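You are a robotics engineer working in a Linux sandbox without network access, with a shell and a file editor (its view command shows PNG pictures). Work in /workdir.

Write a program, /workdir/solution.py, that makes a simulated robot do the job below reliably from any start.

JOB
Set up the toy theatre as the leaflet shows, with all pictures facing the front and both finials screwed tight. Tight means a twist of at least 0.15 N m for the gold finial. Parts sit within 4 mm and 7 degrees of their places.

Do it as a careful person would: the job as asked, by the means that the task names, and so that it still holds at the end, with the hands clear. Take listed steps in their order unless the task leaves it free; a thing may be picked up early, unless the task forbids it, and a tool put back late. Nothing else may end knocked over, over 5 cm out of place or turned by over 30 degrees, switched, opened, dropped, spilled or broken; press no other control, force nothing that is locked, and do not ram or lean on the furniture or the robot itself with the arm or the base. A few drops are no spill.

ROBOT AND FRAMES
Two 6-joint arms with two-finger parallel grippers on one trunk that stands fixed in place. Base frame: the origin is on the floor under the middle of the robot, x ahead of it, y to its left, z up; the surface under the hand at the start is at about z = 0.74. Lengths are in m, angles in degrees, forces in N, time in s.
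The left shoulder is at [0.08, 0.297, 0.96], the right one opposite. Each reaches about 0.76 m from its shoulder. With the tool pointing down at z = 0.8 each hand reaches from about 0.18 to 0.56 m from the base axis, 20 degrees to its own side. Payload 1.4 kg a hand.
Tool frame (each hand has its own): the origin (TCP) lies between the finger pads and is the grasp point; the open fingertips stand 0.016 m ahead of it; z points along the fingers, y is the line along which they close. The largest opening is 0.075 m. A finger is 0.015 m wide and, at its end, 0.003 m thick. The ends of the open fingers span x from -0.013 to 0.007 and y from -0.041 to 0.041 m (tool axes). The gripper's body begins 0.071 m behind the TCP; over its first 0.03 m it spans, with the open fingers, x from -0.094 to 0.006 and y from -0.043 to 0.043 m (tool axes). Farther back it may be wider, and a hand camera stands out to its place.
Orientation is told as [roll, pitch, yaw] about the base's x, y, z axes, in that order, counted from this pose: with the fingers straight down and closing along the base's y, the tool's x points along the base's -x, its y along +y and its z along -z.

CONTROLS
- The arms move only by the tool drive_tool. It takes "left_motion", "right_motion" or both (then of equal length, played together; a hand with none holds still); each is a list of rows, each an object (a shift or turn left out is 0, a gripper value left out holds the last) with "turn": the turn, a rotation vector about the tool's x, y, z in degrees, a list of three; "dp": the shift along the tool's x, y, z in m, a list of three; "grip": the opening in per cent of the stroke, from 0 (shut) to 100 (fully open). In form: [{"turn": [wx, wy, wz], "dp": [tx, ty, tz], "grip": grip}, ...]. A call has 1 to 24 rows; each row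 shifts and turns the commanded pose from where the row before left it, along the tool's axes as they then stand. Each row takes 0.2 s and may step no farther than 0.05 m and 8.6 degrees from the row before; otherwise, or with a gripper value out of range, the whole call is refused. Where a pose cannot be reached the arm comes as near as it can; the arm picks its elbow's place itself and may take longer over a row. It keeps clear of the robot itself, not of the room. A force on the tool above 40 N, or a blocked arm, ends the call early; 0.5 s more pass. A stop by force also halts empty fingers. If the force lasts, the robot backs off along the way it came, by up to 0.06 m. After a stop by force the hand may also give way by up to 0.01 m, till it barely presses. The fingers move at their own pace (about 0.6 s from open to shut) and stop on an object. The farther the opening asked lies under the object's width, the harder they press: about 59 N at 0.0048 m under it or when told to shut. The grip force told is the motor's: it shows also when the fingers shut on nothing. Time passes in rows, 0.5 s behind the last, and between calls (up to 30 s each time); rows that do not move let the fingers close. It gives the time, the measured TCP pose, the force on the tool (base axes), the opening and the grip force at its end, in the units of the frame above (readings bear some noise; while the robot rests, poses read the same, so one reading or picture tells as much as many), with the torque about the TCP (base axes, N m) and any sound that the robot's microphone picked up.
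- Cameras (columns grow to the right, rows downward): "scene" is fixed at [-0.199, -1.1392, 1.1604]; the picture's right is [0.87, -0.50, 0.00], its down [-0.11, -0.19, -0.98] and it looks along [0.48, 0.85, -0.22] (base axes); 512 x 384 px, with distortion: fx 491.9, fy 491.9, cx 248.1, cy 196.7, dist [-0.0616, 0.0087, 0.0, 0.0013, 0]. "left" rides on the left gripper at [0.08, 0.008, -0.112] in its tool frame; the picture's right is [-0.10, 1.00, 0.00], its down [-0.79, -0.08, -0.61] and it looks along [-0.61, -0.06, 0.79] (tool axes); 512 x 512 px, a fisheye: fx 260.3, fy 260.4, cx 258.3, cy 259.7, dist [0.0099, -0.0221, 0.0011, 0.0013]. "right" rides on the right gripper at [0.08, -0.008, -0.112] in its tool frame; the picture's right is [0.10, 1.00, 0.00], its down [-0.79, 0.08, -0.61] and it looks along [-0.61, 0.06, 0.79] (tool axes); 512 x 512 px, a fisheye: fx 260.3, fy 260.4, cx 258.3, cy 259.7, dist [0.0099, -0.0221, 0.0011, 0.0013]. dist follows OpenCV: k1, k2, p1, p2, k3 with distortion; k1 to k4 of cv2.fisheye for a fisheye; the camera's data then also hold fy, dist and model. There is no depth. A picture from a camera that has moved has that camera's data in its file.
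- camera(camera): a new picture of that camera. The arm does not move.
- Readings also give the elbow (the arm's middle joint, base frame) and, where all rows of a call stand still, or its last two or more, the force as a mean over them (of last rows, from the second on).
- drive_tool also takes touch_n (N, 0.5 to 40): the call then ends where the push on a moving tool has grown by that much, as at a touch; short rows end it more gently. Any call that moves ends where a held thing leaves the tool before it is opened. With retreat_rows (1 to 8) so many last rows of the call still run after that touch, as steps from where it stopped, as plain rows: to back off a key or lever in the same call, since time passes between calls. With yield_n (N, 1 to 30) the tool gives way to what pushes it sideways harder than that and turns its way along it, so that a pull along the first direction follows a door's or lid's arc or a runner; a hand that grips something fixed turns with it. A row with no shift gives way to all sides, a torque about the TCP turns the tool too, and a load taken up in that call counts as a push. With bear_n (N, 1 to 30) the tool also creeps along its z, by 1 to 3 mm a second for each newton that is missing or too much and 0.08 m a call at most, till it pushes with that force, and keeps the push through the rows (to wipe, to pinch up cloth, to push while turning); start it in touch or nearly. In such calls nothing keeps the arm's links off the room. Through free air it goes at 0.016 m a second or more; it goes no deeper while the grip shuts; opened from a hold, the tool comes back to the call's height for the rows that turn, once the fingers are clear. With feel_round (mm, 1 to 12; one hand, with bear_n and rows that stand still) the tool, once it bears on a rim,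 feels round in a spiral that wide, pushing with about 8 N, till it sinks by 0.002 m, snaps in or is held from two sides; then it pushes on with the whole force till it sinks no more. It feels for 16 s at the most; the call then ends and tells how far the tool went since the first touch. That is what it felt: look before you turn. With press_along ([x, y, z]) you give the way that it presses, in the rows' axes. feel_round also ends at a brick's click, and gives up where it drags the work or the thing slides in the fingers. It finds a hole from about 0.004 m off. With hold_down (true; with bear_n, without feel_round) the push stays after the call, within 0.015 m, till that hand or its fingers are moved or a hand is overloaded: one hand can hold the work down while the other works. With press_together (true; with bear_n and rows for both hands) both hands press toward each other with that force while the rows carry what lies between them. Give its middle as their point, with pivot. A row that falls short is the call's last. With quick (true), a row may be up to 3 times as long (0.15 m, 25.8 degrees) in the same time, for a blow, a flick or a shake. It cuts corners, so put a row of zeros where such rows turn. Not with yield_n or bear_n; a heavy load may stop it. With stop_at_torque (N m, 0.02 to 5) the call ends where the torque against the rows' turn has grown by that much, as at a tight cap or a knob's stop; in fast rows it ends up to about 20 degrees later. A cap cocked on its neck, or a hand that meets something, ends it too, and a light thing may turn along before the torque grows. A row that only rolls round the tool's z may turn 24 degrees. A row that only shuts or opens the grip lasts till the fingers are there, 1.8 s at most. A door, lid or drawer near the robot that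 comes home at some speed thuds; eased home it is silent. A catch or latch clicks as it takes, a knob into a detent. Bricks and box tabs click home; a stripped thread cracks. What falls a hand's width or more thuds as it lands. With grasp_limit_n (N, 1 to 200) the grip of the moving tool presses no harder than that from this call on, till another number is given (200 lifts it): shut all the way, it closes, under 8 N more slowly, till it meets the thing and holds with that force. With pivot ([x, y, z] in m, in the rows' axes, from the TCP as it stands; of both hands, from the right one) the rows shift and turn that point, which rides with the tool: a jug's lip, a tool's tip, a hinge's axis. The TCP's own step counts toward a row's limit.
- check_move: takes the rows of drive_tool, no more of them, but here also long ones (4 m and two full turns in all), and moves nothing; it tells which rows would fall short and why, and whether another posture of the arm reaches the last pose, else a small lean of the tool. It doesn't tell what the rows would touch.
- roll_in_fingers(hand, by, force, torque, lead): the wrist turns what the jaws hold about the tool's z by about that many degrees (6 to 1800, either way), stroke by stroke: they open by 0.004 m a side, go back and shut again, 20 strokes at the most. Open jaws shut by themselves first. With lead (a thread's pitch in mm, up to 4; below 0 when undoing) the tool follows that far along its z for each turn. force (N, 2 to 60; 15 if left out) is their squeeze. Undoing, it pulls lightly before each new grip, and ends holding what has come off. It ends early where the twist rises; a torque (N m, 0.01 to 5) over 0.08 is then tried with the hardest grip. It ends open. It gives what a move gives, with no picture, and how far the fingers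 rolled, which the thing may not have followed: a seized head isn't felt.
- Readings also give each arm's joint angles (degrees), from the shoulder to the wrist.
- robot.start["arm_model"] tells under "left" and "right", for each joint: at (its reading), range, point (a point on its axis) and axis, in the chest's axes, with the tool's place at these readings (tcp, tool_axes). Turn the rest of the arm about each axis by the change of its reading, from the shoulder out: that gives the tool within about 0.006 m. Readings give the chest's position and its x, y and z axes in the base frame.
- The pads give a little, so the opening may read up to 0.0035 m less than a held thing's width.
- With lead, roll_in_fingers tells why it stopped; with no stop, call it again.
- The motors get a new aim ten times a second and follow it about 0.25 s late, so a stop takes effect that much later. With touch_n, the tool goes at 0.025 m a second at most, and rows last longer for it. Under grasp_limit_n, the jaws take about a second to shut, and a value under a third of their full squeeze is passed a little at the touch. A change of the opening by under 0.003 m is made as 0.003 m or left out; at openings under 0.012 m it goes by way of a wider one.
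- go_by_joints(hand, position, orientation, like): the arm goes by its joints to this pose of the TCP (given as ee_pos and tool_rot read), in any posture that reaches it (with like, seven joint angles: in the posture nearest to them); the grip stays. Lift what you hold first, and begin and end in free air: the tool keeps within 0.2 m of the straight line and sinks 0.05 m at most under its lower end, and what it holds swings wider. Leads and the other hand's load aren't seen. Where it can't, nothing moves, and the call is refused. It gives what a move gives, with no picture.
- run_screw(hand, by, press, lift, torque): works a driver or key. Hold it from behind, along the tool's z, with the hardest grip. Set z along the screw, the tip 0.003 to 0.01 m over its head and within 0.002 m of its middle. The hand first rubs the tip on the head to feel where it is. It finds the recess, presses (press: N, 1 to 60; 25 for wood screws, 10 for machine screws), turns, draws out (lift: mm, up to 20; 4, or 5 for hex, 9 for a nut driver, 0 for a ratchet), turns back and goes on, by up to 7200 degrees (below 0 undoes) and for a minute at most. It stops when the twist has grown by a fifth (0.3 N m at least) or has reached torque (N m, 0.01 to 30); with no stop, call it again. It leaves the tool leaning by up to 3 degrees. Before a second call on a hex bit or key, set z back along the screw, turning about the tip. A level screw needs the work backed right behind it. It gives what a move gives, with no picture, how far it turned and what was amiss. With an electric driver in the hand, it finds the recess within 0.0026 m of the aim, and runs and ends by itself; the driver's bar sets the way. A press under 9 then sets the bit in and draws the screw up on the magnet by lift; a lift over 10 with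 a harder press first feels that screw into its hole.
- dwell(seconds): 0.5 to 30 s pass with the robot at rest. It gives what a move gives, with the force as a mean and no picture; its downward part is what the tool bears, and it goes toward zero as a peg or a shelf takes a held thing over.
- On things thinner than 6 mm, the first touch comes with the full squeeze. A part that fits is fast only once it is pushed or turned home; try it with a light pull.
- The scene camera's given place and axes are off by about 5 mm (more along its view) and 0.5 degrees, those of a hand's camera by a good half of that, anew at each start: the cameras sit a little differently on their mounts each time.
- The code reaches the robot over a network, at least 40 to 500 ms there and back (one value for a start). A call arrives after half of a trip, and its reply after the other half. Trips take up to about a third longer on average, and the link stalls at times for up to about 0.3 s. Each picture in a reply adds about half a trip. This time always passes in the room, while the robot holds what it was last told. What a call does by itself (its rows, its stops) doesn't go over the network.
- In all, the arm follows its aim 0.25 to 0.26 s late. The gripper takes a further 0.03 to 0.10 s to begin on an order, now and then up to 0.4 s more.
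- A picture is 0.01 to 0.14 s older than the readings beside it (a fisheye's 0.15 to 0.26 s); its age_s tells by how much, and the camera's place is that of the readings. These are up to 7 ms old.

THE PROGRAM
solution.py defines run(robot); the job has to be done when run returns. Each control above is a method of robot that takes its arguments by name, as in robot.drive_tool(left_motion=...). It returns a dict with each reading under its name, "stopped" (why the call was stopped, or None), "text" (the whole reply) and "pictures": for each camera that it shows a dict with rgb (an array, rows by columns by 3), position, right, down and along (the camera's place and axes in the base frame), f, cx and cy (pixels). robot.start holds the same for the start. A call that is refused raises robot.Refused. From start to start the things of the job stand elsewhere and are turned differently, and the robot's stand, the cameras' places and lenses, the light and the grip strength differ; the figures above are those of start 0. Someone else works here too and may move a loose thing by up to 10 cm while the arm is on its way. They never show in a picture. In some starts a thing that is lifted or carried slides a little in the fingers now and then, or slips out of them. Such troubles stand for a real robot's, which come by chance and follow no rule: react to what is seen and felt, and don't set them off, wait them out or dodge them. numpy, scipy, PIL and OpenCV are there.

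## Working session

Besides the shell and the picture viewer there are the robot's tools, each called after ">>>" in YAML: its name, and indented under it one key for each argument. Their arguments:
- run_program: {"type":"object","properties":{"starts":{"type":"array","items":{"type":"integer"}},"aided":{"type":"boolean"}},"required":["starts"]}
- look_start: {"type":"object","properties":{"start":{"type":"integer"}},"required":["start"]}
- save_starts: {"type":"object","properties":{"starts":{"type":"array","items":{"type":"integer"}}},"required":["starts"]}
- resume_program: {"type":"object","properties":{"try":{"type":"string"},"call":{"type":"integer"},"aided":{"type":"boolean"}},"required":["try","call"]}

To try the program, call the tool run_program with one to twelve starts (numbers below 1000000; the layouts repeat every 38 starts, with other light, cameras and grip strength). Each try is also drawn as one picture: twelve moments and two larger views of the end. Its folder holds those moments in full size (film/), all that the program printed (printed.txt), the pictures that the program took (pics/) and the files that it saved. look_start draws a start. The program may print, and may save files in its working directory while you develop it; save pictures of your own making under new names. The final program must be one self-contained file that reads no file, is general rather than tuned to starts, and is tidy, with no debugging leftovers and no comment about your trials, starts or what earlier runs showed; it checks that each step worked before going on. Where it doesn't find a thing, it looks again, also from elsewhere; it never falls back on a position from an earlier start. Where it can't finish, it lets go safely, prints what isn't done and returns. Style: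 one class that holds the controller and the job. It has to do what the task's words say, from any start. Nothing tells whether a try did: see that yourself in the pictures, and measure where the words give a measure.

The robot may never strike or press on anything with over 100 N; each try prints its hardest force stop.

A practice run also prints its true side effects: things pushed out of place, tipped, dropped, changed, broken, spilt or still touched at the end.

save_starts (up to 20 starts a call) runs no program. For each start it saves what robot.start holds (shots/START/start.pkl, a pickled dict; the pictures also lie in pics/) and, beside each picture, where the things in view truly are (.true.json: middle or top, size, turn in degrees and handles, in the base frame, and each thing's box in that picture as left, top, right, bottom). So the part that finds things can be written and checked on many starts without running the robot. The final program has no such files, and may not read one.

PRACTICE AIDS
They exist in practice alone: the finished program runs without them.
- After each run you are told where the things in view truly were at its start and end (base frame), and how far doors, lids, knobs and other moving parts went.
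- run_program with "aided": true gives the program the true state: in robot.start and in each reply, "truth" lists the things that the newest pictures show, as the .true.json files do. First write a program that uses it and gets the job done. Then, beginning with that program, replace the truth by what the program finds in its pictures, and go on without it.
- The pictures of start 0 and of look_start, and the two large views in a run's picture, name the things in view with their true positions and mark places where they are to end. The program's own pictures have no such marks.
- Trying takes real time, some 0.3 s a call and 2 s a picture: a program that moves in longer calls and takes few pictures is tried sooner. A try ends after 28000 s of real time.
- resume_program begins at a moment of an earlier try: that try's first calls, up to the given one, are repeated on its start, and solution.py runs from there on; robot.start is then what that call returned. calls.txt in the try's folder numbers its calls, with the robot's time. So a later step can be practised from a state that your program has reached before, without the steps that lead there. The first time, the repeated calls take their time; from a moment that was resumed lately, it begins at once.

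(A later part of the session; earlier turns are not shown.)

```bash
cd /workdir && sed -n 520,800p dev/job.py
```

```text
                    hold.skew = skews[some[hold.index]]
                    offers.append((costs.min() + 10 * length(spot[:2, 3] - self.target(part)[:2, 3]), costs.min(), hold, spot))
        ways = []
        for _, cost, hold, spot in sorted(offers, key=lambda offer: offer[0])[:12]:
            with supposing((part, self.board, inverse(self.board.pose) @ spot)):
                ways.append((cost + self.outlook(part), hold, spot))
            if sum(way[0] < np.inf for way in ways) == 4:
                break
        return min(ways, key=lambda way: way[0], default=(np.inf, None, None))

    def swung(self, hand, pull):
        """The board's pose once this hand has pulled its handle so far: it swings about the other handle."""
        pivot = pose(-hand.side * HANDLE_Y * Y)
        return self.board.pose @ pivot @ turned(hand.side * pull / (2 * HANDLE_Y) * Z) @ inverse(pivot)

    def pulled(self, hand):
        """How much nearer to the robot the handle on this side is than it was at first."""
        return -apply(inverse(self.table.pose) @ self.board.pose, hand.side * HANDLE_Y * Y)[0]

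    # ------------------------------------------------------------ handling

    def shut_idle(self, hand):
        if hand.held is None and hand.opening > 2 * MM:
            self.set_opening(hand, 0)

    def park(self, hand):
        """Takes the hand out of the way to its own side; says whether it got there."""
        spots = [pose((x, y * hand.side, TABLE_HEIGHT + z), TOOL_DOWN) for x, y, z in ((0.27, 0.36, 0.23), (0.22, 0.45, 0.2))]
        if any(self.travel(hand, spot) for spot in spots):
            return True
        self.withdraw(hand)
        return any(self.travel(hand, spot) for spot in spots)

    def reach(self, hand, goal):
        """Takes the tool to a true pose; the other hand makes way if it has to."""
        other = self.other(hand)
        there = arm_balls(hand, joints_for(hand, goal[None])[0], goal[None], self.balls(hand))
        if other.held is None and (self.crossing(hand, goal) > 0 or gaps_between(*there, self.body(other))[0] < 0.04):
            self.park(other)
        if self.travel(hand, goal):
            return
        if other.held is None:
            self.park(other)
        if not any(self.travel(hand, goal) for _ in range(2)):
            raise RuntimeError(f'the {hand.name} hand finds no free way')

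    def standoff(self, hand, goal, way):
        """How far the tool has to go from this pose in this direction to be clear of everything."""
        distances = np.arange(0.03, 0.125, 0.01)
        tools = shifted(goal, distances[:, None] * way)
        joints, spare = joints_for(hand, tools)
        gaps = gaps_in(self.room(), *arm_balls(hand, joints, tools, self.balls(hand)))
        return distances[np.argmax(np.cumprod((spare > 2 * DEG) & (gaps > 0)) * np.minimum(gaps, 0.018) - 0.02 * distances)]

    def withdraw(self, hand):
        """Takes the hand straight out from between things: upward with its load, else backward."""
        way = Z if hand.held else way_out(hand.tool.pose)
        self.move(hand, shifted(hand.tool.pose, self.standoff(hand, hand.tool.pose, way) * way))

    def doubt(self, part, hands, scale):
        """How far the part may be from where it was last seen."""
        upright = world(part)[2, 2] > 0.98
        if self.holder(part):
            slip = scale * (1 if any(part is not hand.held for hand in hands) else 0.15)
            tips = 0.2 * scale if part.kind == 'finial' else (0.8, 2.5 * slip, 0.8)
            return spread_about(part, (1.5 * slip, 0.4, 1.5 * slip), tips, world(part.parent))
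        if part.kind == 'finial' and upright:
            return spread_about(part, 1.5 * scale, 0.2)
        if part.kind in ('cutout', 'post') and upright:
            return spread_about(part, 0.5 * scale, scale * np.array([1.5 if part.kind == 'post' else 0.4, 2, 0.7]), world(part))
        return spread_about(part, 1.5 * scale, 2 * scale)

    def guesses(self, part, before, share):
        """Other poses that the part may have taken: shifted, turned in the fingers, sunk into its place, leaning in its rack."""
        others = [world(part.parent) @ before] if share < 0.7 else []
        if self.holder(part):
            others += [part.parent.pose @ turned(angle * DEG * Y) @ before for angle in (-50, -25, 25, 50) if share < 0.45]
        elif length(self.misses(part)).max() < 0.02:
            others += [self.target(part)]
        elif part.kind == 'cutout' and world(part)[2, 2] > 0.98:
            others += [self.board.pose @ part.homes[0] @ turned(angle * DEG * Y) for angle in (-4, 4)]
        return others

    def watch(self, part, hands, scale=1):
        """Looks at the part and brings its pose up to date; if it doesn't show there, it looks again round about."""
        before = part.pose
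        for doubt in (scale, 6):
            bearers = [(each, self.doubt(each, hands, 0.5)) for each in part.bearers if each.parent is self.stage]
            result = self.look(hands, [(part, self.doubt(part, hands, doubt)), *bearers])
            if result.good:
                for guess in self.guesses(part, before, result.share[part.name]):
                    self.refit(part, result, guess, self.doubt(part, hands, 3), 0.12 if self.holder(part) else 0.04)
                if shows(result, part):
                    return result
            part.pose = before
        raise RuntimeError(f"the {part.name} isn't seen where it should be")

    def squeeze(self, hand, width, name):
        """Shuts the hand on a thing of this width."""
        self.set_opening(hand, 0)
        hand.width = width
        if abs(hand.opening - width + MM) > 2.5 * MM + 0.1 * width:
            raise RuntimeError(f'the fingers missed the {name}')

    def close_in(self, part, hold, grip, way, start, hands):
        """Brings the open hand from this distance to its hold on the part, looking as it goes, and takes the part."""
        def short_of(distance):
            goal = world(part) @ grip
            return shifted(goal, distance * way(goal))

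        hand = hold.hand
        self.reach(hand, short_of(start))
        for distance in (*np.arange(start - 0.02, 0.012, -0.025), 0):
            self.watch(part, hands)
            self.move(hand, short_of(distance))
        self.watch(part, hands)
        if length(hand.tool.pose[:3, 3] - short_of(0)[:3, 3]) > 2 * MM:
            self.move(hand, short_of(0))
        self.squeeze(hand, hold.width, part.name)
        slide = twist_to(hold.pose, inverse(world(part)) @ hand.tool.pose) * (1, 0, 1, 0, 1, 0)
        part.parent, part.pose, hand.held = hand.tool, inverse(nudge(hold.pose, slide)), part

    def take(self, part, hold):
        hand, goal = hold.hand, world(part) @ hold.skew @ hold.pose
        self.set_opening(hand, hold.width + 14 * MM)
        self.close_in(part, hold, hold.skew @ hold.pose, way_out, self.standoff(hand, goal, way_out(goal)), [hand])

    def hand_over(self, part, giver, hold):
        self.reach(giver, hold.meeting @ inverse(part.pose))
        self.set_opening(hold.hand, hold.width + 0.02)
        self.close_in(part, hold, hold.pose, lambda tool: -tool[:3, 2], 0.05, self.hands)
        giver.held = None
        self.set_opening(giver, giver.width + 0.02)
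        self.move(giver, giver.tool.pose @ pose(-0.05 * Z))

    def let_go(self, hand, parent):
        attach(hand.held, parent)
        hand.held = None
        self.set_opening(hand, hand.width + 9 * MM)

    def set_down(self, hand, spot):
        """Puts the hand's load down on the board in this pose."""
        part = hand.held
        goal = spot @ inverse(part.pose)
        self.reach(hand, shifted(goal, self.standoff(hand, goal, Z) * Z))
        for height in (0.015, -1.5 * MM):
            self.watch(part, [hand])
            self.move(hand, shifted(spot, height * Z) @ inverse(part.pose), 0.004)
        self.let_go(hand, self.board)
        part.pose = inverse(self.board.pose) @ spot
        self.withdraw(hand)

    def shelve(self, part, limit=np.inf):
        """Puts the part aside if it costs less than this limit to install it that way; says whether it did."""
        cost, hold, spot = self.shelf(part)
        if cost < limit:
            self.take(part, hold)
            self.withdraw(hold.hand)
            self.set_down(hold.hand, spot)
        return cost < limit

    def handle_hold(self, hand, pull):
        """The best hold on the board's handle for this pull, and its cost."""
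        grips, costs = handle_grips(hand), 0
        for place in (self.board.pose, self.swung(hand, 1.15 * pull)):
            with supposing((self.board, None, place)):
                costs = costs + grip_costs(hand, self.board, grips, place, self.room([self.board]), 0.008)
        return costs.min(), Thing(pose=grips.poses[costs.argmin()], width=grips.widths[0])

    def drag_board(self, hand, pull):
        """Swings one end of the board toward the robot, or back, by its handle."""
        cost, hold = self.handle_hold(hand, pull)
        if cost == np.inf:
            raise RuntimeError(f"the {hand.name} hand can't take the board by its handle")
        goal, sliding = self.pulled(hand) + pull, [(self.board, spread_flat(3, 0.6))]
        self.set_opening(hand, hold.width + 0.016)
        grip = self.board.pose @ hold.pose
        way = way_out(grip)
        self.reach(hand, shifted(grip, self.standoff(hand, grip, way) * way))
        for distance in (0.025, 0):
            self.look([hand])
            self.move(hand, shifted(grip, distance * way))
        self.squeeze(hand, hold.width, "board's handle")
        for _ in range(24):
            step = np.clip(goal - self.pulled(hand), -0.02, 0.02)
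            if abs(step) < 6 * MM or length(hand.aim[:3, 3] - hand.read[:3, 3]) > 0.07:
                break
            self.glide(hand, self.swung(hand, step) @ inverse(self.board.pose) @ hand.aim, 0.003)
            self.board.pose = self.swung(hand, (hold.pose - inverse(self.board.pose) @ hand.tool.pose)[0, 3])
            self.look([hand], sliding)
        self.move(hand, self.board.pose @ hold.pose, 0.003)
        self.set_opening(hand, hold.width + 0.016)
        self.withdraw(hand)
        self.look(self.face_stage(60 * DEG), sliding)
        if abs(goal - self.pulled(hand)) > 0.025:
            raise RuntimeError("the board doesn't follow the hand")

    def face_stage(self, elevation):
        """Points the hands' cameras at the stage and what stands on it; returns the hands that see it."""
        points = np.concatenate([apply(world(node), node.model.skin[::150]) for node in self.nodes()
                                 if self.stage in (node, node.parent)])
        hands = []
        for hand in self.hands:
            self.shut_idle(hand)
            if self.aim(hand, points, 0.32, elevation, [world(each.eye)[:3, 3] for each in hands]):
                hands.append(hand)
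        return hands or self.hands

    def pull_board(self, hand, pull):
        """Brings the board nearer, or takes it back; what its front edge would push off the table is put aside first."""
        for part in self.scattered():
            if part.parent is not None:
                skin = apply(inverse(self.board.pose) @ world(part), part.model.skin)
                low = skin[(skin[:, 2] < -0.021) & (skin[:, 0] < -0.17)]
                if (pull * (hand.side * low[:, 1] + HANDLE_Y) / (2 * HANDLE_Y) > 0.012).any():
                    self.shelve(part)
        self.drag_board(hand, pull)
        self.search(self.scattered())

    def return_board(self):
        for hand in self.hands:
            if self.pulled(hand) > 0.025:
                self.drag_board(hand, -self.pulled(hand))

    def make_way(self, part, cost):
        """Rearranges things if the part then costs clearly less to install; says whether it did."""
        if part.kind != 'cutout' and self.shelve(part, cost - DETOUR_COST):
            return True
        for other in self.scattered():
            if other is not part and other.parent in (self.board, self.table):
                with supposing((other, None, other.pose)):
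                    easier = self.plan(part)[0] < cost - 2 * DETOUR_COST
                if easier and self.shelve(other):
                    return True
        offers = [(cost, None, 0)]
        for hand in self.hands:
            for pull in (0.06, 0.11, 0.16, -self.pulled(hand)):
                if abs(pull) > 0.04 and sum(map(self.pulled, self.hands)) + pull < 0.24:
                    with supposing((self.board, None, self.swung(hand, pull))):
                        then = self.plan(part)[0]
                    offers.append((then + DETOUR_COST + 15 * max(pull, 0) + 0.3 * self.handle_hold(hand, pull)[0], hand, pull))
        _, hand, pull = min(offers, key=lambda offer: offer[0])
        if hand:
            self.pull_board(hand, pull)
        return hand is not None

    # ------------------------------------------------------------ fitting parts

    def misses(self, part):
        """How far the part's feet are from their places, in the stage's axes."""
        return (apply(world(part), part.feet) - apply(self.target(part), part.feet)) @ world(self.stage)[:3, :3]

    def threaded(self, part):
        """Whether the part is a finial that stands free on its stud."""
        return part.kind == 'finial' and not self.holder(part) and (np.abs(self.misses(part)) < (0.006, 0.006, 0.01)).all()

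    def seated(self, part):
        misses = self.misses(part)
        turn = spin_of((inverse(self.target(part)) @ world(part))[:3, :3]) * (1, 1, part.kind != 'finial')
        return np.abs(misses[:, 2]).max() < 3.5 * MM and length(misses[:, :2]).max() < 4 * MM and length(turn) < 6 * DEG

    def above(self, part, height):
        """The pose of the tool that holds the part at this height over its place."""
        return shifted(self.target(part), height * Z) @ inverse(part.pose)

    def stand_by(self, part, hand, tools):
        """Sends the other hand to watch the part's place, clear of these poses of the tool; returns the hands that see it."""
        watcher = self.other(hand)
        middles, radii = arm_balls(hand, joints_for(hand, tools)[0], tools, self.balls(hand))
        points = np.r_[apply(self.target(part), part.feet) + part.depth * Z, apply(world(part), part.model.skin[::200])]
        self.shut_idle(watcher)
        if self.aim(watcher, points, 0.19, 35 * DEG, [world(hand.eye)[:3, 3]], [(each[None], radii) for each in middles]):
            return [hand, watcher]
        self.park(watcher)
        return [hand]

    def touch(self, part, hand, hands, offset, look):
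        """Lifts the part a little and sets it straight down, aiming this far from its place; returns where its feet come to rest."""
        def aimed(height):
            return shifted(self.above(part, height), world(self.stage)[:3, :2] @ offset[:2])
```

```bash
cd /workdir && sed -n 800,1070p dev/job.py
```

```text
        self.move(hand, aimed(part.depth + 7 * MM), 0.004)
        if look:
            self.watch(part, hands)
        self.move(hand, aimed(offset[2]), 0.002)
        self.watch(part, hands)
        return self.misses(part)

    def press_home(self, part, hand, hands):
        """Presses the part down, rocking it if it sticks; says whether it went in."""
        angles = np.arange(24)[:, None] * 30 * DEG
        for press, rock in ((4, 0), (4, 2.5), (10, 4)):
            if rock:
                rocks = pose((rock * spin(angles * Z) @ X - press * Z) * MM, spin(0.4 * rock * DEG * np.sin(1.5 * angles) * Z))
                self.sweep(hand, self.target(part) @ rocks @ inverse(part.pose))
            self.move(hand, self.above(part, -press * MM), 0.002)
            self.watch(part, hands)
            if self.misses(part)[:, 2].max() < 2.5 * MM:
                break
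        return self.misses(part)[:, 2].max() < part.depth / 2

    def peck(self, part, hand, hands):
        """Sets the part lightly on its opening till it goes in, learning from each miss and trying round about.

        A finial sinks so little that it first stands beside its bore on the stud, to show the height of a miss."""
        aim, sunk, drift = (part.depth - 3.5 * MM) * Z, part.depth - 1.5 * MM, np.zeros(3)
        if part.kind == 'finial':
            inward = -7 * MM * np.sign(part.place[1, 3]) * Y
            rim = np.clip(self.touch(part, hand, hands, aim + inward, True)[0, 2], *around(part.depth, 2.5 * MM))
            aim, sunk = (rim - 5 * MM) * Z, rim - 1.4 * MM
        for attempt in range(22):
            offset = 0.55 * MM * np.sqrt(max(attempt - 2, 0)) * spin(2.4 * attempt * Z) @ X - drift / (attempt + 0.7)
            misses = self.touch(part, hand, hands, aim + offset, part.bearers or attempt % 4 == 0)
            drift += np.clip(misses.mean(0) * (1, 1, 0) - offset, -3 * MM, 3 * MM)
            if misses[:, 2].max() < sunk and length(misses[:, :2]).max() < 6 * MM:
                if part.kind == 'finial' or self.press_home(part, hand, hands):
                    return
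                sunk -= 0.4 * MM
        if part.kind == 'finial':
            turns = self.stroke(hand, part, inverse(part.pose))
            self.sweep(hand, self.target(part) @ pose(part.depth * Z) @ turns[len(turns) // 6::-1] @ inverse(part.pose))
        raise RuntimeError(f"the {part.name} doesn't go in")

    def insert(self, part, hand):
        """Carries the part to its place and puts it in, or on its stud; returns the hands that see it."""
        turns = np.eye(4)[None]
        if part.kind == 'finial':
            turns = self.stroke(hand, part, inverse(part.pose))
            if len(turns) == 0:
                raise RuntimeError(f"the {hand.name} hand can't turn the {part.name}")
            start = inverse(turns[len(turns) // 6])
            part.pose, turns = part.pose @ start, turns[::4] @ start
        goal = self.above(part, part.depth)
        self.reach(hand, shifted(goal, self.standoff(hand, goal, Z) * Z))
        self.watch(part, [hand])
        hands = self.stand_by(part, hand, self.target(part) @ turns @ inverse(part.pose))
        self.watch(part, hands, 2)
        for height in np.arange(self.misses(part)[:, 2].min() - 0.022, part.depth + 0.013, -0.022):
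            self.move(hand, self.above(part, height))
            self.watch(part, hands)
        self.peck(part, hand, hands)
        return hands

    def regrip(self, part, hand, tool):
        """Shuts the fingers on the finial at this pose, or a little higher if they meet the arch as well."""
        for lift in (0, 2 * MM, 4 * MM):
            self.settle(hand, shifted(tool, lift * Z))
            self.squeeze(hand, hand.width, part.name)
            if hand.opening < hand.width:
                return
            self.set_opening(hand, FINIAL_OPENING)
        raise RuntimeError(f"the fingers don't get a clean hold on the {part.name}")

    def tighten(self, part, hand, tools):
        """Turns the finial through these poses, step by step, till it resists firmly; says whether it does."""
        def twist_at(tool):
            self.sweep(hand, tool[None])
            return hand.twist

        frictions = ndimage.median_filter([twist_at(tool) for tool in tools[1:]], 3, mode='mirror')
        self.sweep(hand, tools[::-1])
        self.regrip(part, hand, tools[0])
        twists = []
        for tool, friction in zip(tools[1:], frictions):
            twists.append(twist_at(tool) - friction)
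            if twists[-1] > FIRM_TWIST or np.sum(np.array(twists) > ENOUGH_TWIST) == 6:
                return True
        return False

    def screw(self, part, hand, hands):
        """Runs the finial that the hand holds on its stud down, stroke by stroke, and tightens it."""
        def stroke(press):
            stray = np.clip(self.misses(part)[0], (-3 * MM, -3 * MM, 0), (3 * MM, 3 * MM, THREAD_HEIGHT))
            return self.target(part) @ pose(stray - press * Z) @ turns @ grip

        def nearest(tools):
            return length(twist_to(hand.tool.pose, tools)[:, 3:]).argmin()

        grip = inverse(part.pose)
        turns = self.stroke(hand, part, grip)
        attach(part, self.stage)
        hand.held = None
        resists = self.sweep(hand, stroke(3 * MM)[nearest(stroke(0)):], stop_at_torque=0.12)
        for count in range(800 // len(turns)):
            self.set_opening(hand, FINIAL_OPENING)
            self.sweep(hand, stroke(0)[nearest(stroke(0))::-1])
            if resists or count % 2 == 0:
                self.watch(part, hands)
            if not resists:
                self.regrip(part, hand, stroke(0)[0])
                resists = self.sweep(hand, stroke(1.5 * MM)[1:], stop_at_torque=0.12)
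            elif self.tighten(part, hand, stroke(0)[:11]):
                self.set_opening(hand, FINIAL_OPENING)
                return
            else:
                resists = False
        raise RuntimeError(f"the {part.name} doesn't get tight")

    # ------------------------------------------------------------ the job

    def install(self, part):
        """Takes the part from wherever it is to its place, and checks that it sits there."""
        if part.parent is None:
            raise RuntimeError(f"the {part.name} isn't found")
        held = self.holder(part)
        if held or part.kind == 'finial' or not self.seated(part):
            threaded = self.threaded(part)
            cost, holds = self.plan(part)
            for _ in range(3):
                if cost < FAIR_COST or held or threaded or not self.make_way(part, cost):
                    break
                cost, holds = self.plan(part)
            if not holds:
                if held:
                    self.put_away(part)
                raise RuntimeError(f'no hand can take the {part.name} to its place')
            hand = holds[-1].hand
            if not held:
                self.take(part, holds[0])
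            if threaded:
                self.park(self.other(hand))
                hands = [hand]
            else:
                if not held:
                    self.withdraw(holds[0].hand)
                for giver, taker in zip(holds, holds[1:]):
                    self.hand_over(part, giver.hand, taker)
                hands = self.insert(part, hand)
            if part.kind == 'finial':
                self.screw(part, hand, hands)
            else:
                self.move(hand, self.above(part, 0), 0.002)
                self.let_go(hand, self.stage)
            self.withdraw(hand)
            self.watch(part, hands)
            if not self.seated(part):
                raise RuntimeError(f"the {part.name} doesn't sit right")
        attach(part, self.stage)
        part.done = True

    def put_away(self, part):
        """Sets the held part down on a free spot, on a side that it rests on if the hand can manage that."""
        hand = self.holder(part)
        grip = Thing(poses=inverse(part.pose)[None], widths=np.array([hand.width]), costs=np.zeros(1))
        room = self.room()
        for ups in (part.rests, [world(part)[2, :3]]):
            for spot in self.free_spots(part, ups):
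                if grip_costs(hand, part, grip, spot, room, 4.5 * MM)[0] < np.inf:
                    return self.set_down(hand, spot)

    def recover(self, part):
        """Frees the hands after a setback and finds the loose parts again."""
        near = [apply(world(each), each.model.middle) for each in self.parts
                if each.parent and (each is part or self.holder(each))]
        for hand in self.hands:
            if hand.held and hand.opening < hand.width / 2:
                hand.held.parent, hand.held = None, None
            if not hand.held and hand.squeeze > 5 and hand.opening > 1.5 * MM:
                self.set_opening(hand, hand.opening + 9 * MM)
        for hand in sorted(self.hands, key=lambda hand: hand.held is not None):
            self.withdraw(hand)
        if not (part and self.holder(part)):
            self.search([each for each in self.parts if not self.holder(each)
                         and (each is part or each.parent is None or each in self.scattered())], near)

    def persist(self, action, *part):
        """Does a step of the job, recovering from setbacks a few times."""
        for attempt in range(5):
            try:
                if attempt:
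                    self.recover(*part or [None])
                return action(*part)
            except self.setbacks as setback:
                print('setback:', setback)
        raise RuntimeError('giving up')

    def clear_stage(self):
        """Puts aside what lies on the stage, or will be out of reach once the scenery stands."""
        for part in self.scattered():
            if part.parent is not None:
                x, y, z = apply(inverse(world(self.stage)) @ world(part), part.model.skin).T
                if ((np.abs(x) < 0.08) & (np.abs(y) < 0.11)).any() or (
                        part.kind != 'finial' and ((x > 0) & (np.abs(y) < 0.2)).any() and self.outlook(part) > 2 * FAIR_COST):
                    self.shelve(part)

    def next_part(self):
        """The first part that isn't installed; of the two posts, one that can be taken, and the upper one."""
        waiting = [part for part in self.parts if not part.done]
        posts = [part for part in waiting if part.kind == 'post' and part.parent is not None]
        if waiting[0].kind != 'post' or len(posts) < 2:
            return waiting[0]
        return min(posts, key=lambda post: (self.plan(post)[0] == np.inf, -apply(world(post), post.model.middle)[2]))

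    def inspect(self):
        """Looks the theatre over, from other sides too if need be, and takes back the parts that don't sit right."""
        doubtful = self.parts
        for elevation in (30, 50, 15):
            for part in doubtful:
                part.parent, part.pose = self.stage, part.place
            hands = self.face_stage(elevation * DEG)
            result = self.look(hands, [(part, self.doubt(part, hands, 1)) for part in doubtful])
            doubtful = [part for part in doubtful if not (result.good and shows(result, part) and self.seated(part))]
            if not doubtful:
                return
        for part in doubtful:
            part.done = False
        self.search(doubtful)

    def stand_down(self):
        for hand in self.hands:
            with suppress(*self.setbacks):
                if hand.held or hand.squeeze < 5:
                    self.withdraw(hand)
                if hand.held:
                    self.put_away(hand.held)
        with suppress(*self.setbacks):
            self.return_board()
        for hand in self.hands:
            with suppress(*self.setbacks):
                self.park(hand)

    def prepare(self):
        self.find_board()
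        for part in self.parts:
            part.grips = make_grips(part)
            if part.homes:
                part.parent, part.pose = self.board, part.homes[0]
        self.search(self.scattered())
        self.persist(self.clear_stage)

    def assemble(self):
        while not all(part.done for part in self.parts):
            self.persist(self.install, self.next_part())
        self.persist(self.return_board)
        self.persist(self.inspect)

    def build(self):
        try:
            self.prepare()
            self.assemble()
            if not all(part.done for part in self.parts):
                self.assemble()
        except self.setbacks as setback:
            print(setback)
        self.stand_down()
        undone = [part.name for part in self.parts if not part.done]
        print('Not done: ' + ', '.join(undone) if undone else 'The theatre is set up.')


def run(robot):
    TheatreBuilder(robot).build()
```

```bash
cd /workdir && cat dev/plan.py dev/kit.py
```

```text
from find import *


# ---------------------------------------------------------------- grips

PAD = MM * np.array([(-3, 14.5), (4, 14.5), (-7, 8), (3, 8), (-12, 1), (2, 1), (-14, -6), (0, -6)])  # tool x, z
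EDGE_HOLDS = {  # where a cutout that lies flat has parallel edges: closing axis, width, middle (y, z)
    'flower bank': [(2, 29, (0, 14.5)), (2, 26, (-55, 23))], 'creature': [(1, 43, (0, 26)), (1, 51, (0, 5))],
    'pine tree': [(1, 12, (0, 22)), (1, 45, (0, 29))], 'oak tree': [(1, 15, (0, 40)), (1, 68, (0, 78))],
    'tower': [(1, 28, (0, 45)), (1, 28, (0, 80))], 'mountain': [(2, 41, (56, 30)), (2, 61, (8, 30))], 'night sky': [],
}


def holds_of(part):
    """Where the part can be held (mm): closing axis, width, middles, how far past these the fingertips may go,
    an extra cost for a less sure hold, and whether the part is round there, about its z."""
    def hold(axis, width, middles, depths, cost=0, round_=False):
        return axis, width, np.array(middles), depths, cost, round_

    def line(x, y, *zs):
        return [(x, y, z) for z in zs]

    if part.kind == 'cutout':
        face = part.model.skin[part.model.skin[:, 0] < -1.9 * MM] * (0, 1, 1)
        face = face[np.argsort(-cKDTree(face).query_ball_point(face, 8 * MM, return_length=True), kind='stable')]
        return [hold(0, 4, face[thin_out(face, 0.006 + part.model.radius / 8)] / MM, [9])] + [
            hold(axis, width, [(0, *middle)], [1.5]) for axis, width, middle in EDGE_HOLDS[part.name]]
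    if part.kind == 'post':
        inward, heights, depths = -np.sign(part.place[1, 3]), (24, 50, 80, 110, 130), (2.5, 5.5, 11)
        column = [hold(0, 16, line(0, 0, *heights), depths), hold(1, 16, line(2, 0, *heights), [2.5])]
        ends = [hold(axis, 9.6, line(0, 0, 3.5), [3], 1) for axis in (0, 1)] + [hold(0, 6, line(0, 0, 156.5), [4], 1, True)]
        return column + ends + [hold(1, width, line(0, (width - 16) / 2 * inward, z), depths, 3.5)
                                for width, z in ((27.5, 26), (23, 58), (40.6, 133))]
    if part.kind == 'arch':
        ys = (-75, -45, -20, 0, 20, 45, 75)
        return [hold(0, 24, [(-2, y, 4) for y in ys], [4, 9]), hold(0, 4, [(-12, y, 21 - abs(y) / 5) for y in ys[2:5]], [7]),
                hold(2, 8, [(3, y, 4) for y in ys], [8])]
    return [hold(0, 24, line(0, 0, 8), [2.5], 0, True)]


def make_grips(part):
    """All poses of the tool, in the part's axes, in which it can hold the part, with their widths, costs and middles,
    and whether the part would roll into line between the fingers there."""
    tree, found = cKDTree(part.model.skin), []
    angles = np.arange(0, 360, 15)[:, None] * DEG
    for axis, width, middles, depths, cost, round_ in holds_of(part):
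        axes = spin(angles * np.eye(3)[axis]) @ np.roll(np.eye(3), axis - 1, 0)
        axes = np.concatenate([axes, axes * (-1, -1, 1)])
        if round_:
            axes = axes[axes[:, 2, 2] < (-0.45 if part.kind == 'finial' else 0.3)]
            axes = (spin(angles[:12 if part.kind == 'finial' else 24] * Z)[:, None] @ axes).reshape(-1, 3, 3)
        middles = np.repeat(middles, len(axes), 0).reshape(-1, len(axes), 3) * MM
        tools = np.concatenate([pose(middles + (depth - 16) * MM * axes[:, :, 2], axes).reshape(-1, 4, 4) for depth in depths])
        middles = np.tile(middles.reshape(-1, 3), (len(depths), 1))
        pads = [np.insert(PAD, 1, side * width * MM / 2, 1) for side in (1, -1)]
        touch = np.sort([(tree.query(apply(tools, pad), distance_upper_bound=2.3 * MM)[0] < 1).mean(1) for pad in pads], 0)
        touch = 0.6 * touch[0] + 0.4 * touch[1]
        some = np.flatnonzero(touch > (0.45 if width == 4 else 0))
        balls = gripper_balls((width + 5) * MM)
        some = some[(tree.query(apply(tools[some], balls[:, :3]), distance_upper_bound=0.04)[0] > balls[:, 3]
                     + np.where(balls[:, 2] < -0.055, 5 * MM, 0)).all(1)]
        lever = length((tools[some, :3, 3] - part.model.middle) * (1, 1, 0.3))
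        found.append((tools[some], np.full(len(some), width * MM), cost + 1.5 * (1 - touch[some]) ** 2 + (lever / 0.075) ** 2,
                      middles[some], np.full(len(some), not round_ and cost < 2)))
    return Thing(**dict(zip(('poses', 'widths', 'costs', 'middles', 'rolls'), map(np.concatenate, zip(*found)))))


def handle_grips(hand):
    """The poses of the tool, in the board's axes, in which it can hold the handle on its side."""
    tilts = np.tile((0, -15, -30), 3)[:, None] * DEG
    axes = spin(tilts * Y) @ TOOL_DOWN
    middles = np.repeat([(x, HANDLE_Y * hand.side, -0.008) for x in (-0.07, -0.03, 0.01)], 3, 0)
    return Thing(poses=pose(middles - 0.013 * axes[:, :, 2], axes), widths=np.full(9, 0.0105), costs=-tilts[:, 0])


def shortlist(hand, grips, costs, most):
    """The cheapest of the hand's grips that differ from each other, as holds."""
    order = np.argsort(costs)[:np.isfinite(costs).sum()]
    tools = grips.poses[order]
    order = order[thin_out(np.c_[tools[:, :3, 3] / 0.04, 1.5 * tools[:, :3, 2], tools[:, :3, 1]], 1)]
    return [Thing(hand=hand, index=k, pose=grips.poses[k], width=grips.widths[k]) for k in order[:most]]


def way_out(tools):
    """The direction in which open fingers leave these poses: backward and upward, without brushing what is between them."""
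    return unit(0.7 * (Z - tools[..., :3, 1] * tools[..., 2:3, 1]) - tools[..., :3, 2])


def grip_costs(hand, part, grips, place, room, slack, skew=np.eye(4)):
    """What each grip costs with the part at this place, with the fingers opened by the slack on either side.

    The cost is infinite where the arm can't reach the grip, leave it and lift it, or has no room to."""
    tools = place @ skew @ grips.poses
    costs = np.full(len(tools), np.inf)
    near = np.flatnonzero((to_joints(hand, tools)[1] > -8 * DEG) & (tools[:, 2, 2] < 0.3))
    itself = cKDTree(apply(place, part.model.skin))
    for width in np.unique(grips.widths[near]):
        some = near[grips.widths[near] == width]
        out = way_out(tools[some])
        stops = np.array([shifted(tools[some], shift) for shift in (0, 0.016 * out, 0.04 * out, 0.025 * Z)])
        joints, spare = joints_for(hand, stops)
        spare, gaps, parting = spare.min(0), np.full(len(some), 1.0), np.zeros(len(some))
        gripper = gripper_balls(min(width + 2 * slack, 0.075))
        for k in range(len(stops)):
            free = np.flatnonzero((spare > 2 * DEG) & (gaps > 2.5 * MM))
            middles, radii = arm_balls(hand, joints[k, free], stops[k, free], gripper)
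            gaps[free] = np.minimum(gaps[free], gaps_in(room, middles, radii, 4 * MM))
            if k < 3:
                parting[free] = (itself.query(middles, distance_upper_bound=0.06)[0] - radii).min(1)
                gaps[free] *= parting[free] > 0.5 * MM
        costs[some] = np.where((spare > 2 * DEG) & (gaps > 2.5 * MM), grips.costs[some] + 2.5 * np.exp(-spare / (6 * DEG))
                               + 3 * np.exp(-np.maximum(gaps, 0) / (4 * MM)) + 0.6 * (parting < 0.01), np.inf)
    return costs


def holds_agree(first, second, model):
    """Whether each gripper, opened, can come straight to its hold on the model while the other has its own."""
    for still, moving in ((first, second), (second, first)):
        shut, opened = gripper_balls(still.width), gripper_balls(min(moving.width + 0.02, 0.075))
        middles = apply(moving.pose @ pose(-np.arange(0, 0.05, 0.015)[:, None] * Z), opened[:, :3])
        if gaps_between(middles, opened[:, 3], (apply(still.pose, shut[:, :3])[None], shut[:, 3])).min() < 0.01:
            return False
        if (cKDTree(model.skin).query(middles[1:], distance_upper_bound=0.04)[0] < opened[:, 3]).any():
            return False
    return True
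from see import *


# ---------------------------------------------------------------- the kit (mm)
# Stage axes: origin in the middle of its top, x away from the audience, y to the audience's left, z up.
# The board's axes are those that the stage has where it is delivered.

SLOTS = {  # the slot in the stage (x, y, length) and the rack on the board (x, y)
    'flower bank': ((-50, 0, 84), (-137, 250)),
    'creature': ((-26, -2, 52), (-83, 250)),
    'pine tree': ((-2, -72, 20), (-27, 200)),
    'oak tree': ((-2, 58, 28), (-27, 300)),
    'tower': ((22, -42, 38), (-30, -285)),
    'mountain': ((46, 0, 110), (31, 250)),
    'night sky': ((70, 0, 140), (89, 250)),
}
POST_HOLES = {'left post': (-70, 100), 'right post': (-70, -100)}
HANDLE_Y = 374 * MM


def around(middle, half):
    return middle - half, middle + half


def stage_model():
    openings = [(x, y, 2.2, length / 2) for (x, y, length), _ in SLOTS.values()]
    openings += [(x, y, 5.1, 5.1) for x, y in POST_HOLES.values()]
    return shape(box((-84, 84), (-114, 114), (-18, 0), 'red', 'wood'),
                 *[box(around(x, a), around(y, b), (0, 0.02), 'hole') for x, y, a, b in openings])


def board_model():
    solids = [box((-175, 125), (-380, 380), (-24, -18), 'board')]
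    solids += [box((-85, 35), around(y, 4), (-18, 0), 'rack', 'wood') for y in (-374, 374)]
    for (_, _, length), (x, y) in SLOTS.values():
        solids += [box(around(x, 8), around(y, length / 2 + 8), (-18, -8), 'rack', 'wood'),
                   box(around(x, 2.4), around(y, length / 2), (-8, -7.98), 'rock')]
    for y in (-230, -320):
        solids += [box(around(75, 11), around(y, 11), (-18, -6), 'rack', 'wood'),
                   box(around(75, 5.1), around(y, 5.1), (-6, -5.98), 'rock')]
    solids += [box(around(x, 6), (-181, -162), (-18, 2), 'rack', 'wood') for x in (-95, 45)]
    return shape(*solids, pitch=4 * MM)


def over_board(points, margin):
    """Which points, given in the board's axes, lie this far within its outline."""
    return (np.abs(points[..., :2] - (-0.025, 0)) < np.array([0.15, 0.38]) - margin).all(-1)


def table_model():
    return shape(box((-230, 600), (-800, 800), (-50, -24), 'table', exact=False))


def mirrored(*half):
    """A whole outline from the y, z pairs of its left half."""
    half = np.reshape(half, (-1, 2))
    return np.r_[half, (half[::-1] * (-1, 1))[half[::-1, 0] != 0]]


CUTOUTS = {  # painted patches as y, z pairs from the middle of the tab's lower edge
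    'flower bank': [('green', (70, 10, 69, 22, 65, 30, 56, 35, 47, 33, 40.5, 26, 35, 29.5, 26, 31, 18, 29, 13, 24.5,
                               7, 28, 0, 29, -8, 28, -14, 24.5, -19, 30, -28, 32, -36, 30, -41, 27, -46, 34, -55, 37,
                               -64, 33, -69, 23, -70, 10))],
    'creature': [('ply', (21, 17, 21.5, 34.5, 27, 37, 30, 44, 29.5, 52, 24, 57, 28, 63, 34, 64, 34, 72, 44, 73, 45.5, 79,
                          30, 87.5, 26.5, 88, 22, 99, 18.5, 88, 15, 85, 12, 77, 6, 85, -4, 88.5, -18, 89, -14.5, 75, -9, 73.5,
                          -9, 66, -14.5, 66, -17, 62, -30.5, 66, -26.5, 77, -28.5, 86, -37.5, 90, -45, 86, -47.5, 78, -37, 60,
                          -30, 55, -29.5, 44, -24, 35, -21, 17)),
                 ('bark', mirrored(37, 10, 32, 17)),
                 ('teal', (19, 17, 21, 34.5, 10.5, 34.5, 12, 17)),
                 ('teal', (25, 41, 25, 55, -17, 56, -18, 60.5, -29, 62, -33, 68, -38.5, 68, -34, 59, -25, 55, -29, 48, -28, 41,
                           -23, 35.5, -23.5, 29, -19.5, 17, -12, 17, -12, 23, -6.5, 31, -7, 34.5, -16, 35.5, -5, 40, 12, 42)),
                 ('purple', (11.5, 56, 10.5, 71, 5, 83, -5, 87, -17, 88, -13, 76, -8, 74, -7.5, 56))],
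    'pine tree': [('pine', mirrored(22.5, 28, 13, 48.3, 19.5, 48.3, 10.5, 68, 15.5, 68, 0, 107)),
                  ('bark', mirrored(15, 10, 6, 16, 6, 28))],
    'oak tree': [('orange', mirrored(0, 60, 9, 62.5, 21, 61, 30, 65.5, 34.5, 76, 33, 84, 29.5, 89, 29, 97, 24, 103.5,
                                     15, 106.5, 9, 112.5, 0, 115)),
                 ('bark', mirrored(20, 10, 9.5, 17, 7, 40, 9, 62))],
    'tower': [('rock', mirrored(27, 10, 23, 23, 14, 33)), ('wall', mirrored(14, 33, 14, 92)),
              ('red', mirrored(19, 92, 0, 127))],
    'mountain': [('purple', (90, 10, 90, 45, 72, 62, 56, 50, 30, 78, 8, 60, -18, 90, -50, 54, -69, 72, -90, 50, -90, 10))],
    'night sky': [('dusk', mirrored(92, 10, 92, 75)), ('night', mirrored(92, 75, 92, 138))],
}


def cutout_model(name):
    """Origin in the middle of the tab's lower edge; the picture faces -x."""
    half = SLOTS[name][0][2] / 2 - 0.3
    patches = [('ply', mirrored(half - 1.5, 0, half, 1.5, half, 10))] + CUTOUTS[name]
    return shape(*[prism(outline, 0, -2 - 0.01 * layer, 2 - 0.01 * layer, 'ply', (paint, 'ply'))
                   for layer, (paint, outline) in enumerate(patches)])


def post_model(side):
    """Origin under the peg; the curtain is flush with the front and points to the middle of the stage."""
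    curtain = np.array([(8, 13), (20.5, 13), (18.3, 40), (12.7, 61), (31.7, 121), (33.6, 146.5), (8, 146.5)])
    return shape(box((-8, 8), (-8, 8), (12, 146.5), 'gold'), box((-4.8, 4.8), (-4.8, 4.8), (0, 12), 'ply'),
                 loft(ring(3, 146.5, sides=8), ring(3, 165, sides=8), 'steel'),
                 prism(curtain * (-side, 1), 0, -8, -4, 'red'))


def arch_model():
    """Origin under the bar, midway between its holes; the fascia faces -x."""
    ys = np.linspace(0, 114, 13)
    hem = np.c_[ys, -11 - 5 * np.abs(np.sin(ys * np.pi / 38))]
    return shape(box((-10, 10), (-114, 114), (0, 8), 'red'),
                 prism(mirrored(*hem.ravel(), 114, 8, 62, 8, 40, 15, 20, 28, 0, 33), 0, -14, -10, 'red'),
                 prism(ring(12.5, 0, (0, 13))[:, :2], 0, -14.02, -9.98, 'unknown', exact=False),
                 *[loft(ring(3.3, -0.02, (0, y), 8), ring(3.3, 8.02, (0, y), 8), 'hole') for y in (-100, 100)])


def finial_model():
    """Origin in the middle of its foot."""
    profile = [(12.2, 0), (12.2, 11.5), (5.5, 15.5), (8.1, 20.5), (4.4, 26)]
    return shape(*[loft(ring(*low), ring(*high), 'gold') for low, high in zip(profile, profile[1:])], pitch=2 * MM)


def make_parts():
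    """The parts in the order of the leaflet.

    Each has its usual places on the board (homes), its place on the stage, how deep it goes in there, the parts
    that are under its feet there (bearers), and the sides that can be up when it is put aside (rests).
    To be searched for, it has a shape (guide), the sides of that which can be up, and the turns that it is
    easily mistaken by (mixups)."""
    def part(name, kind, model, homes, place, foot, depth, rests, ups, guide=None, mixups=(), bearers=()):
        return Thing(name=name, kind=kind, model=model, homes=homes, place=place, depth=depth * MM, bearers=bearers,
                     feet=np.outer((1, -1), foot * MM * Y), rests=rests, ups=ups, guide=guide or model,
                     mixups=[np.eye(4), *mixups], parent=None, pose=None, grips=None, done=False)

    def at(*place, turn=0):
        return pose(np.array(place) * MM, spin(turn * DEG * Z))

    column = shape(box((-8, 8), (-8, 8), (12, 146.5), 'gold'))
    turns = [end @ at(0, 0, 0, turn=turn) for end in (np.eye(4), pose(158.5 * MM * Z, TOOL_DOWN)) for turn in range(0, 360, 45)]
    cutouts = [part(name, 'cutout', cutout_model(name), [at(*rack, -18)], at(x, y, -10), width / 2, 10, [-X, X], [-X, X])
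               for name, ((x, y, width), rack) in SLOTS.items()]
    posts = [part(name, 'post', post_model(np.sign(y)), [at(75, -275 + 45 * np.sign(y), -18)], at(x, y, -12), 5, 12,
                  [X, -X, -np.sign(y) * Y], [X], column, turns[1:]) for name, (x, y) in POST_HOLES.items()]
    leanings = [spin(tilt * DEG * Y) @ Z for tilt in (-35, -90, 90, 150)]
    arch = part('arch', 'arch', arch_model(), [at(-25, -172, 2, turn=-90)], at(-70, 0, 136), 100, 17, leanings[:1], leanings,
                bearers=posts)
    finial = finial_model()
    finials = [part(post.name.replace('post', 'finial'), 'finial', finial, [], post.place @ at(0, 0, 156), 0, 9, [Z], [Z, X],
                    bearers=[post, arch]) for post in posts[::-1]]
    return cutouts + posts + [arch] + finials
```

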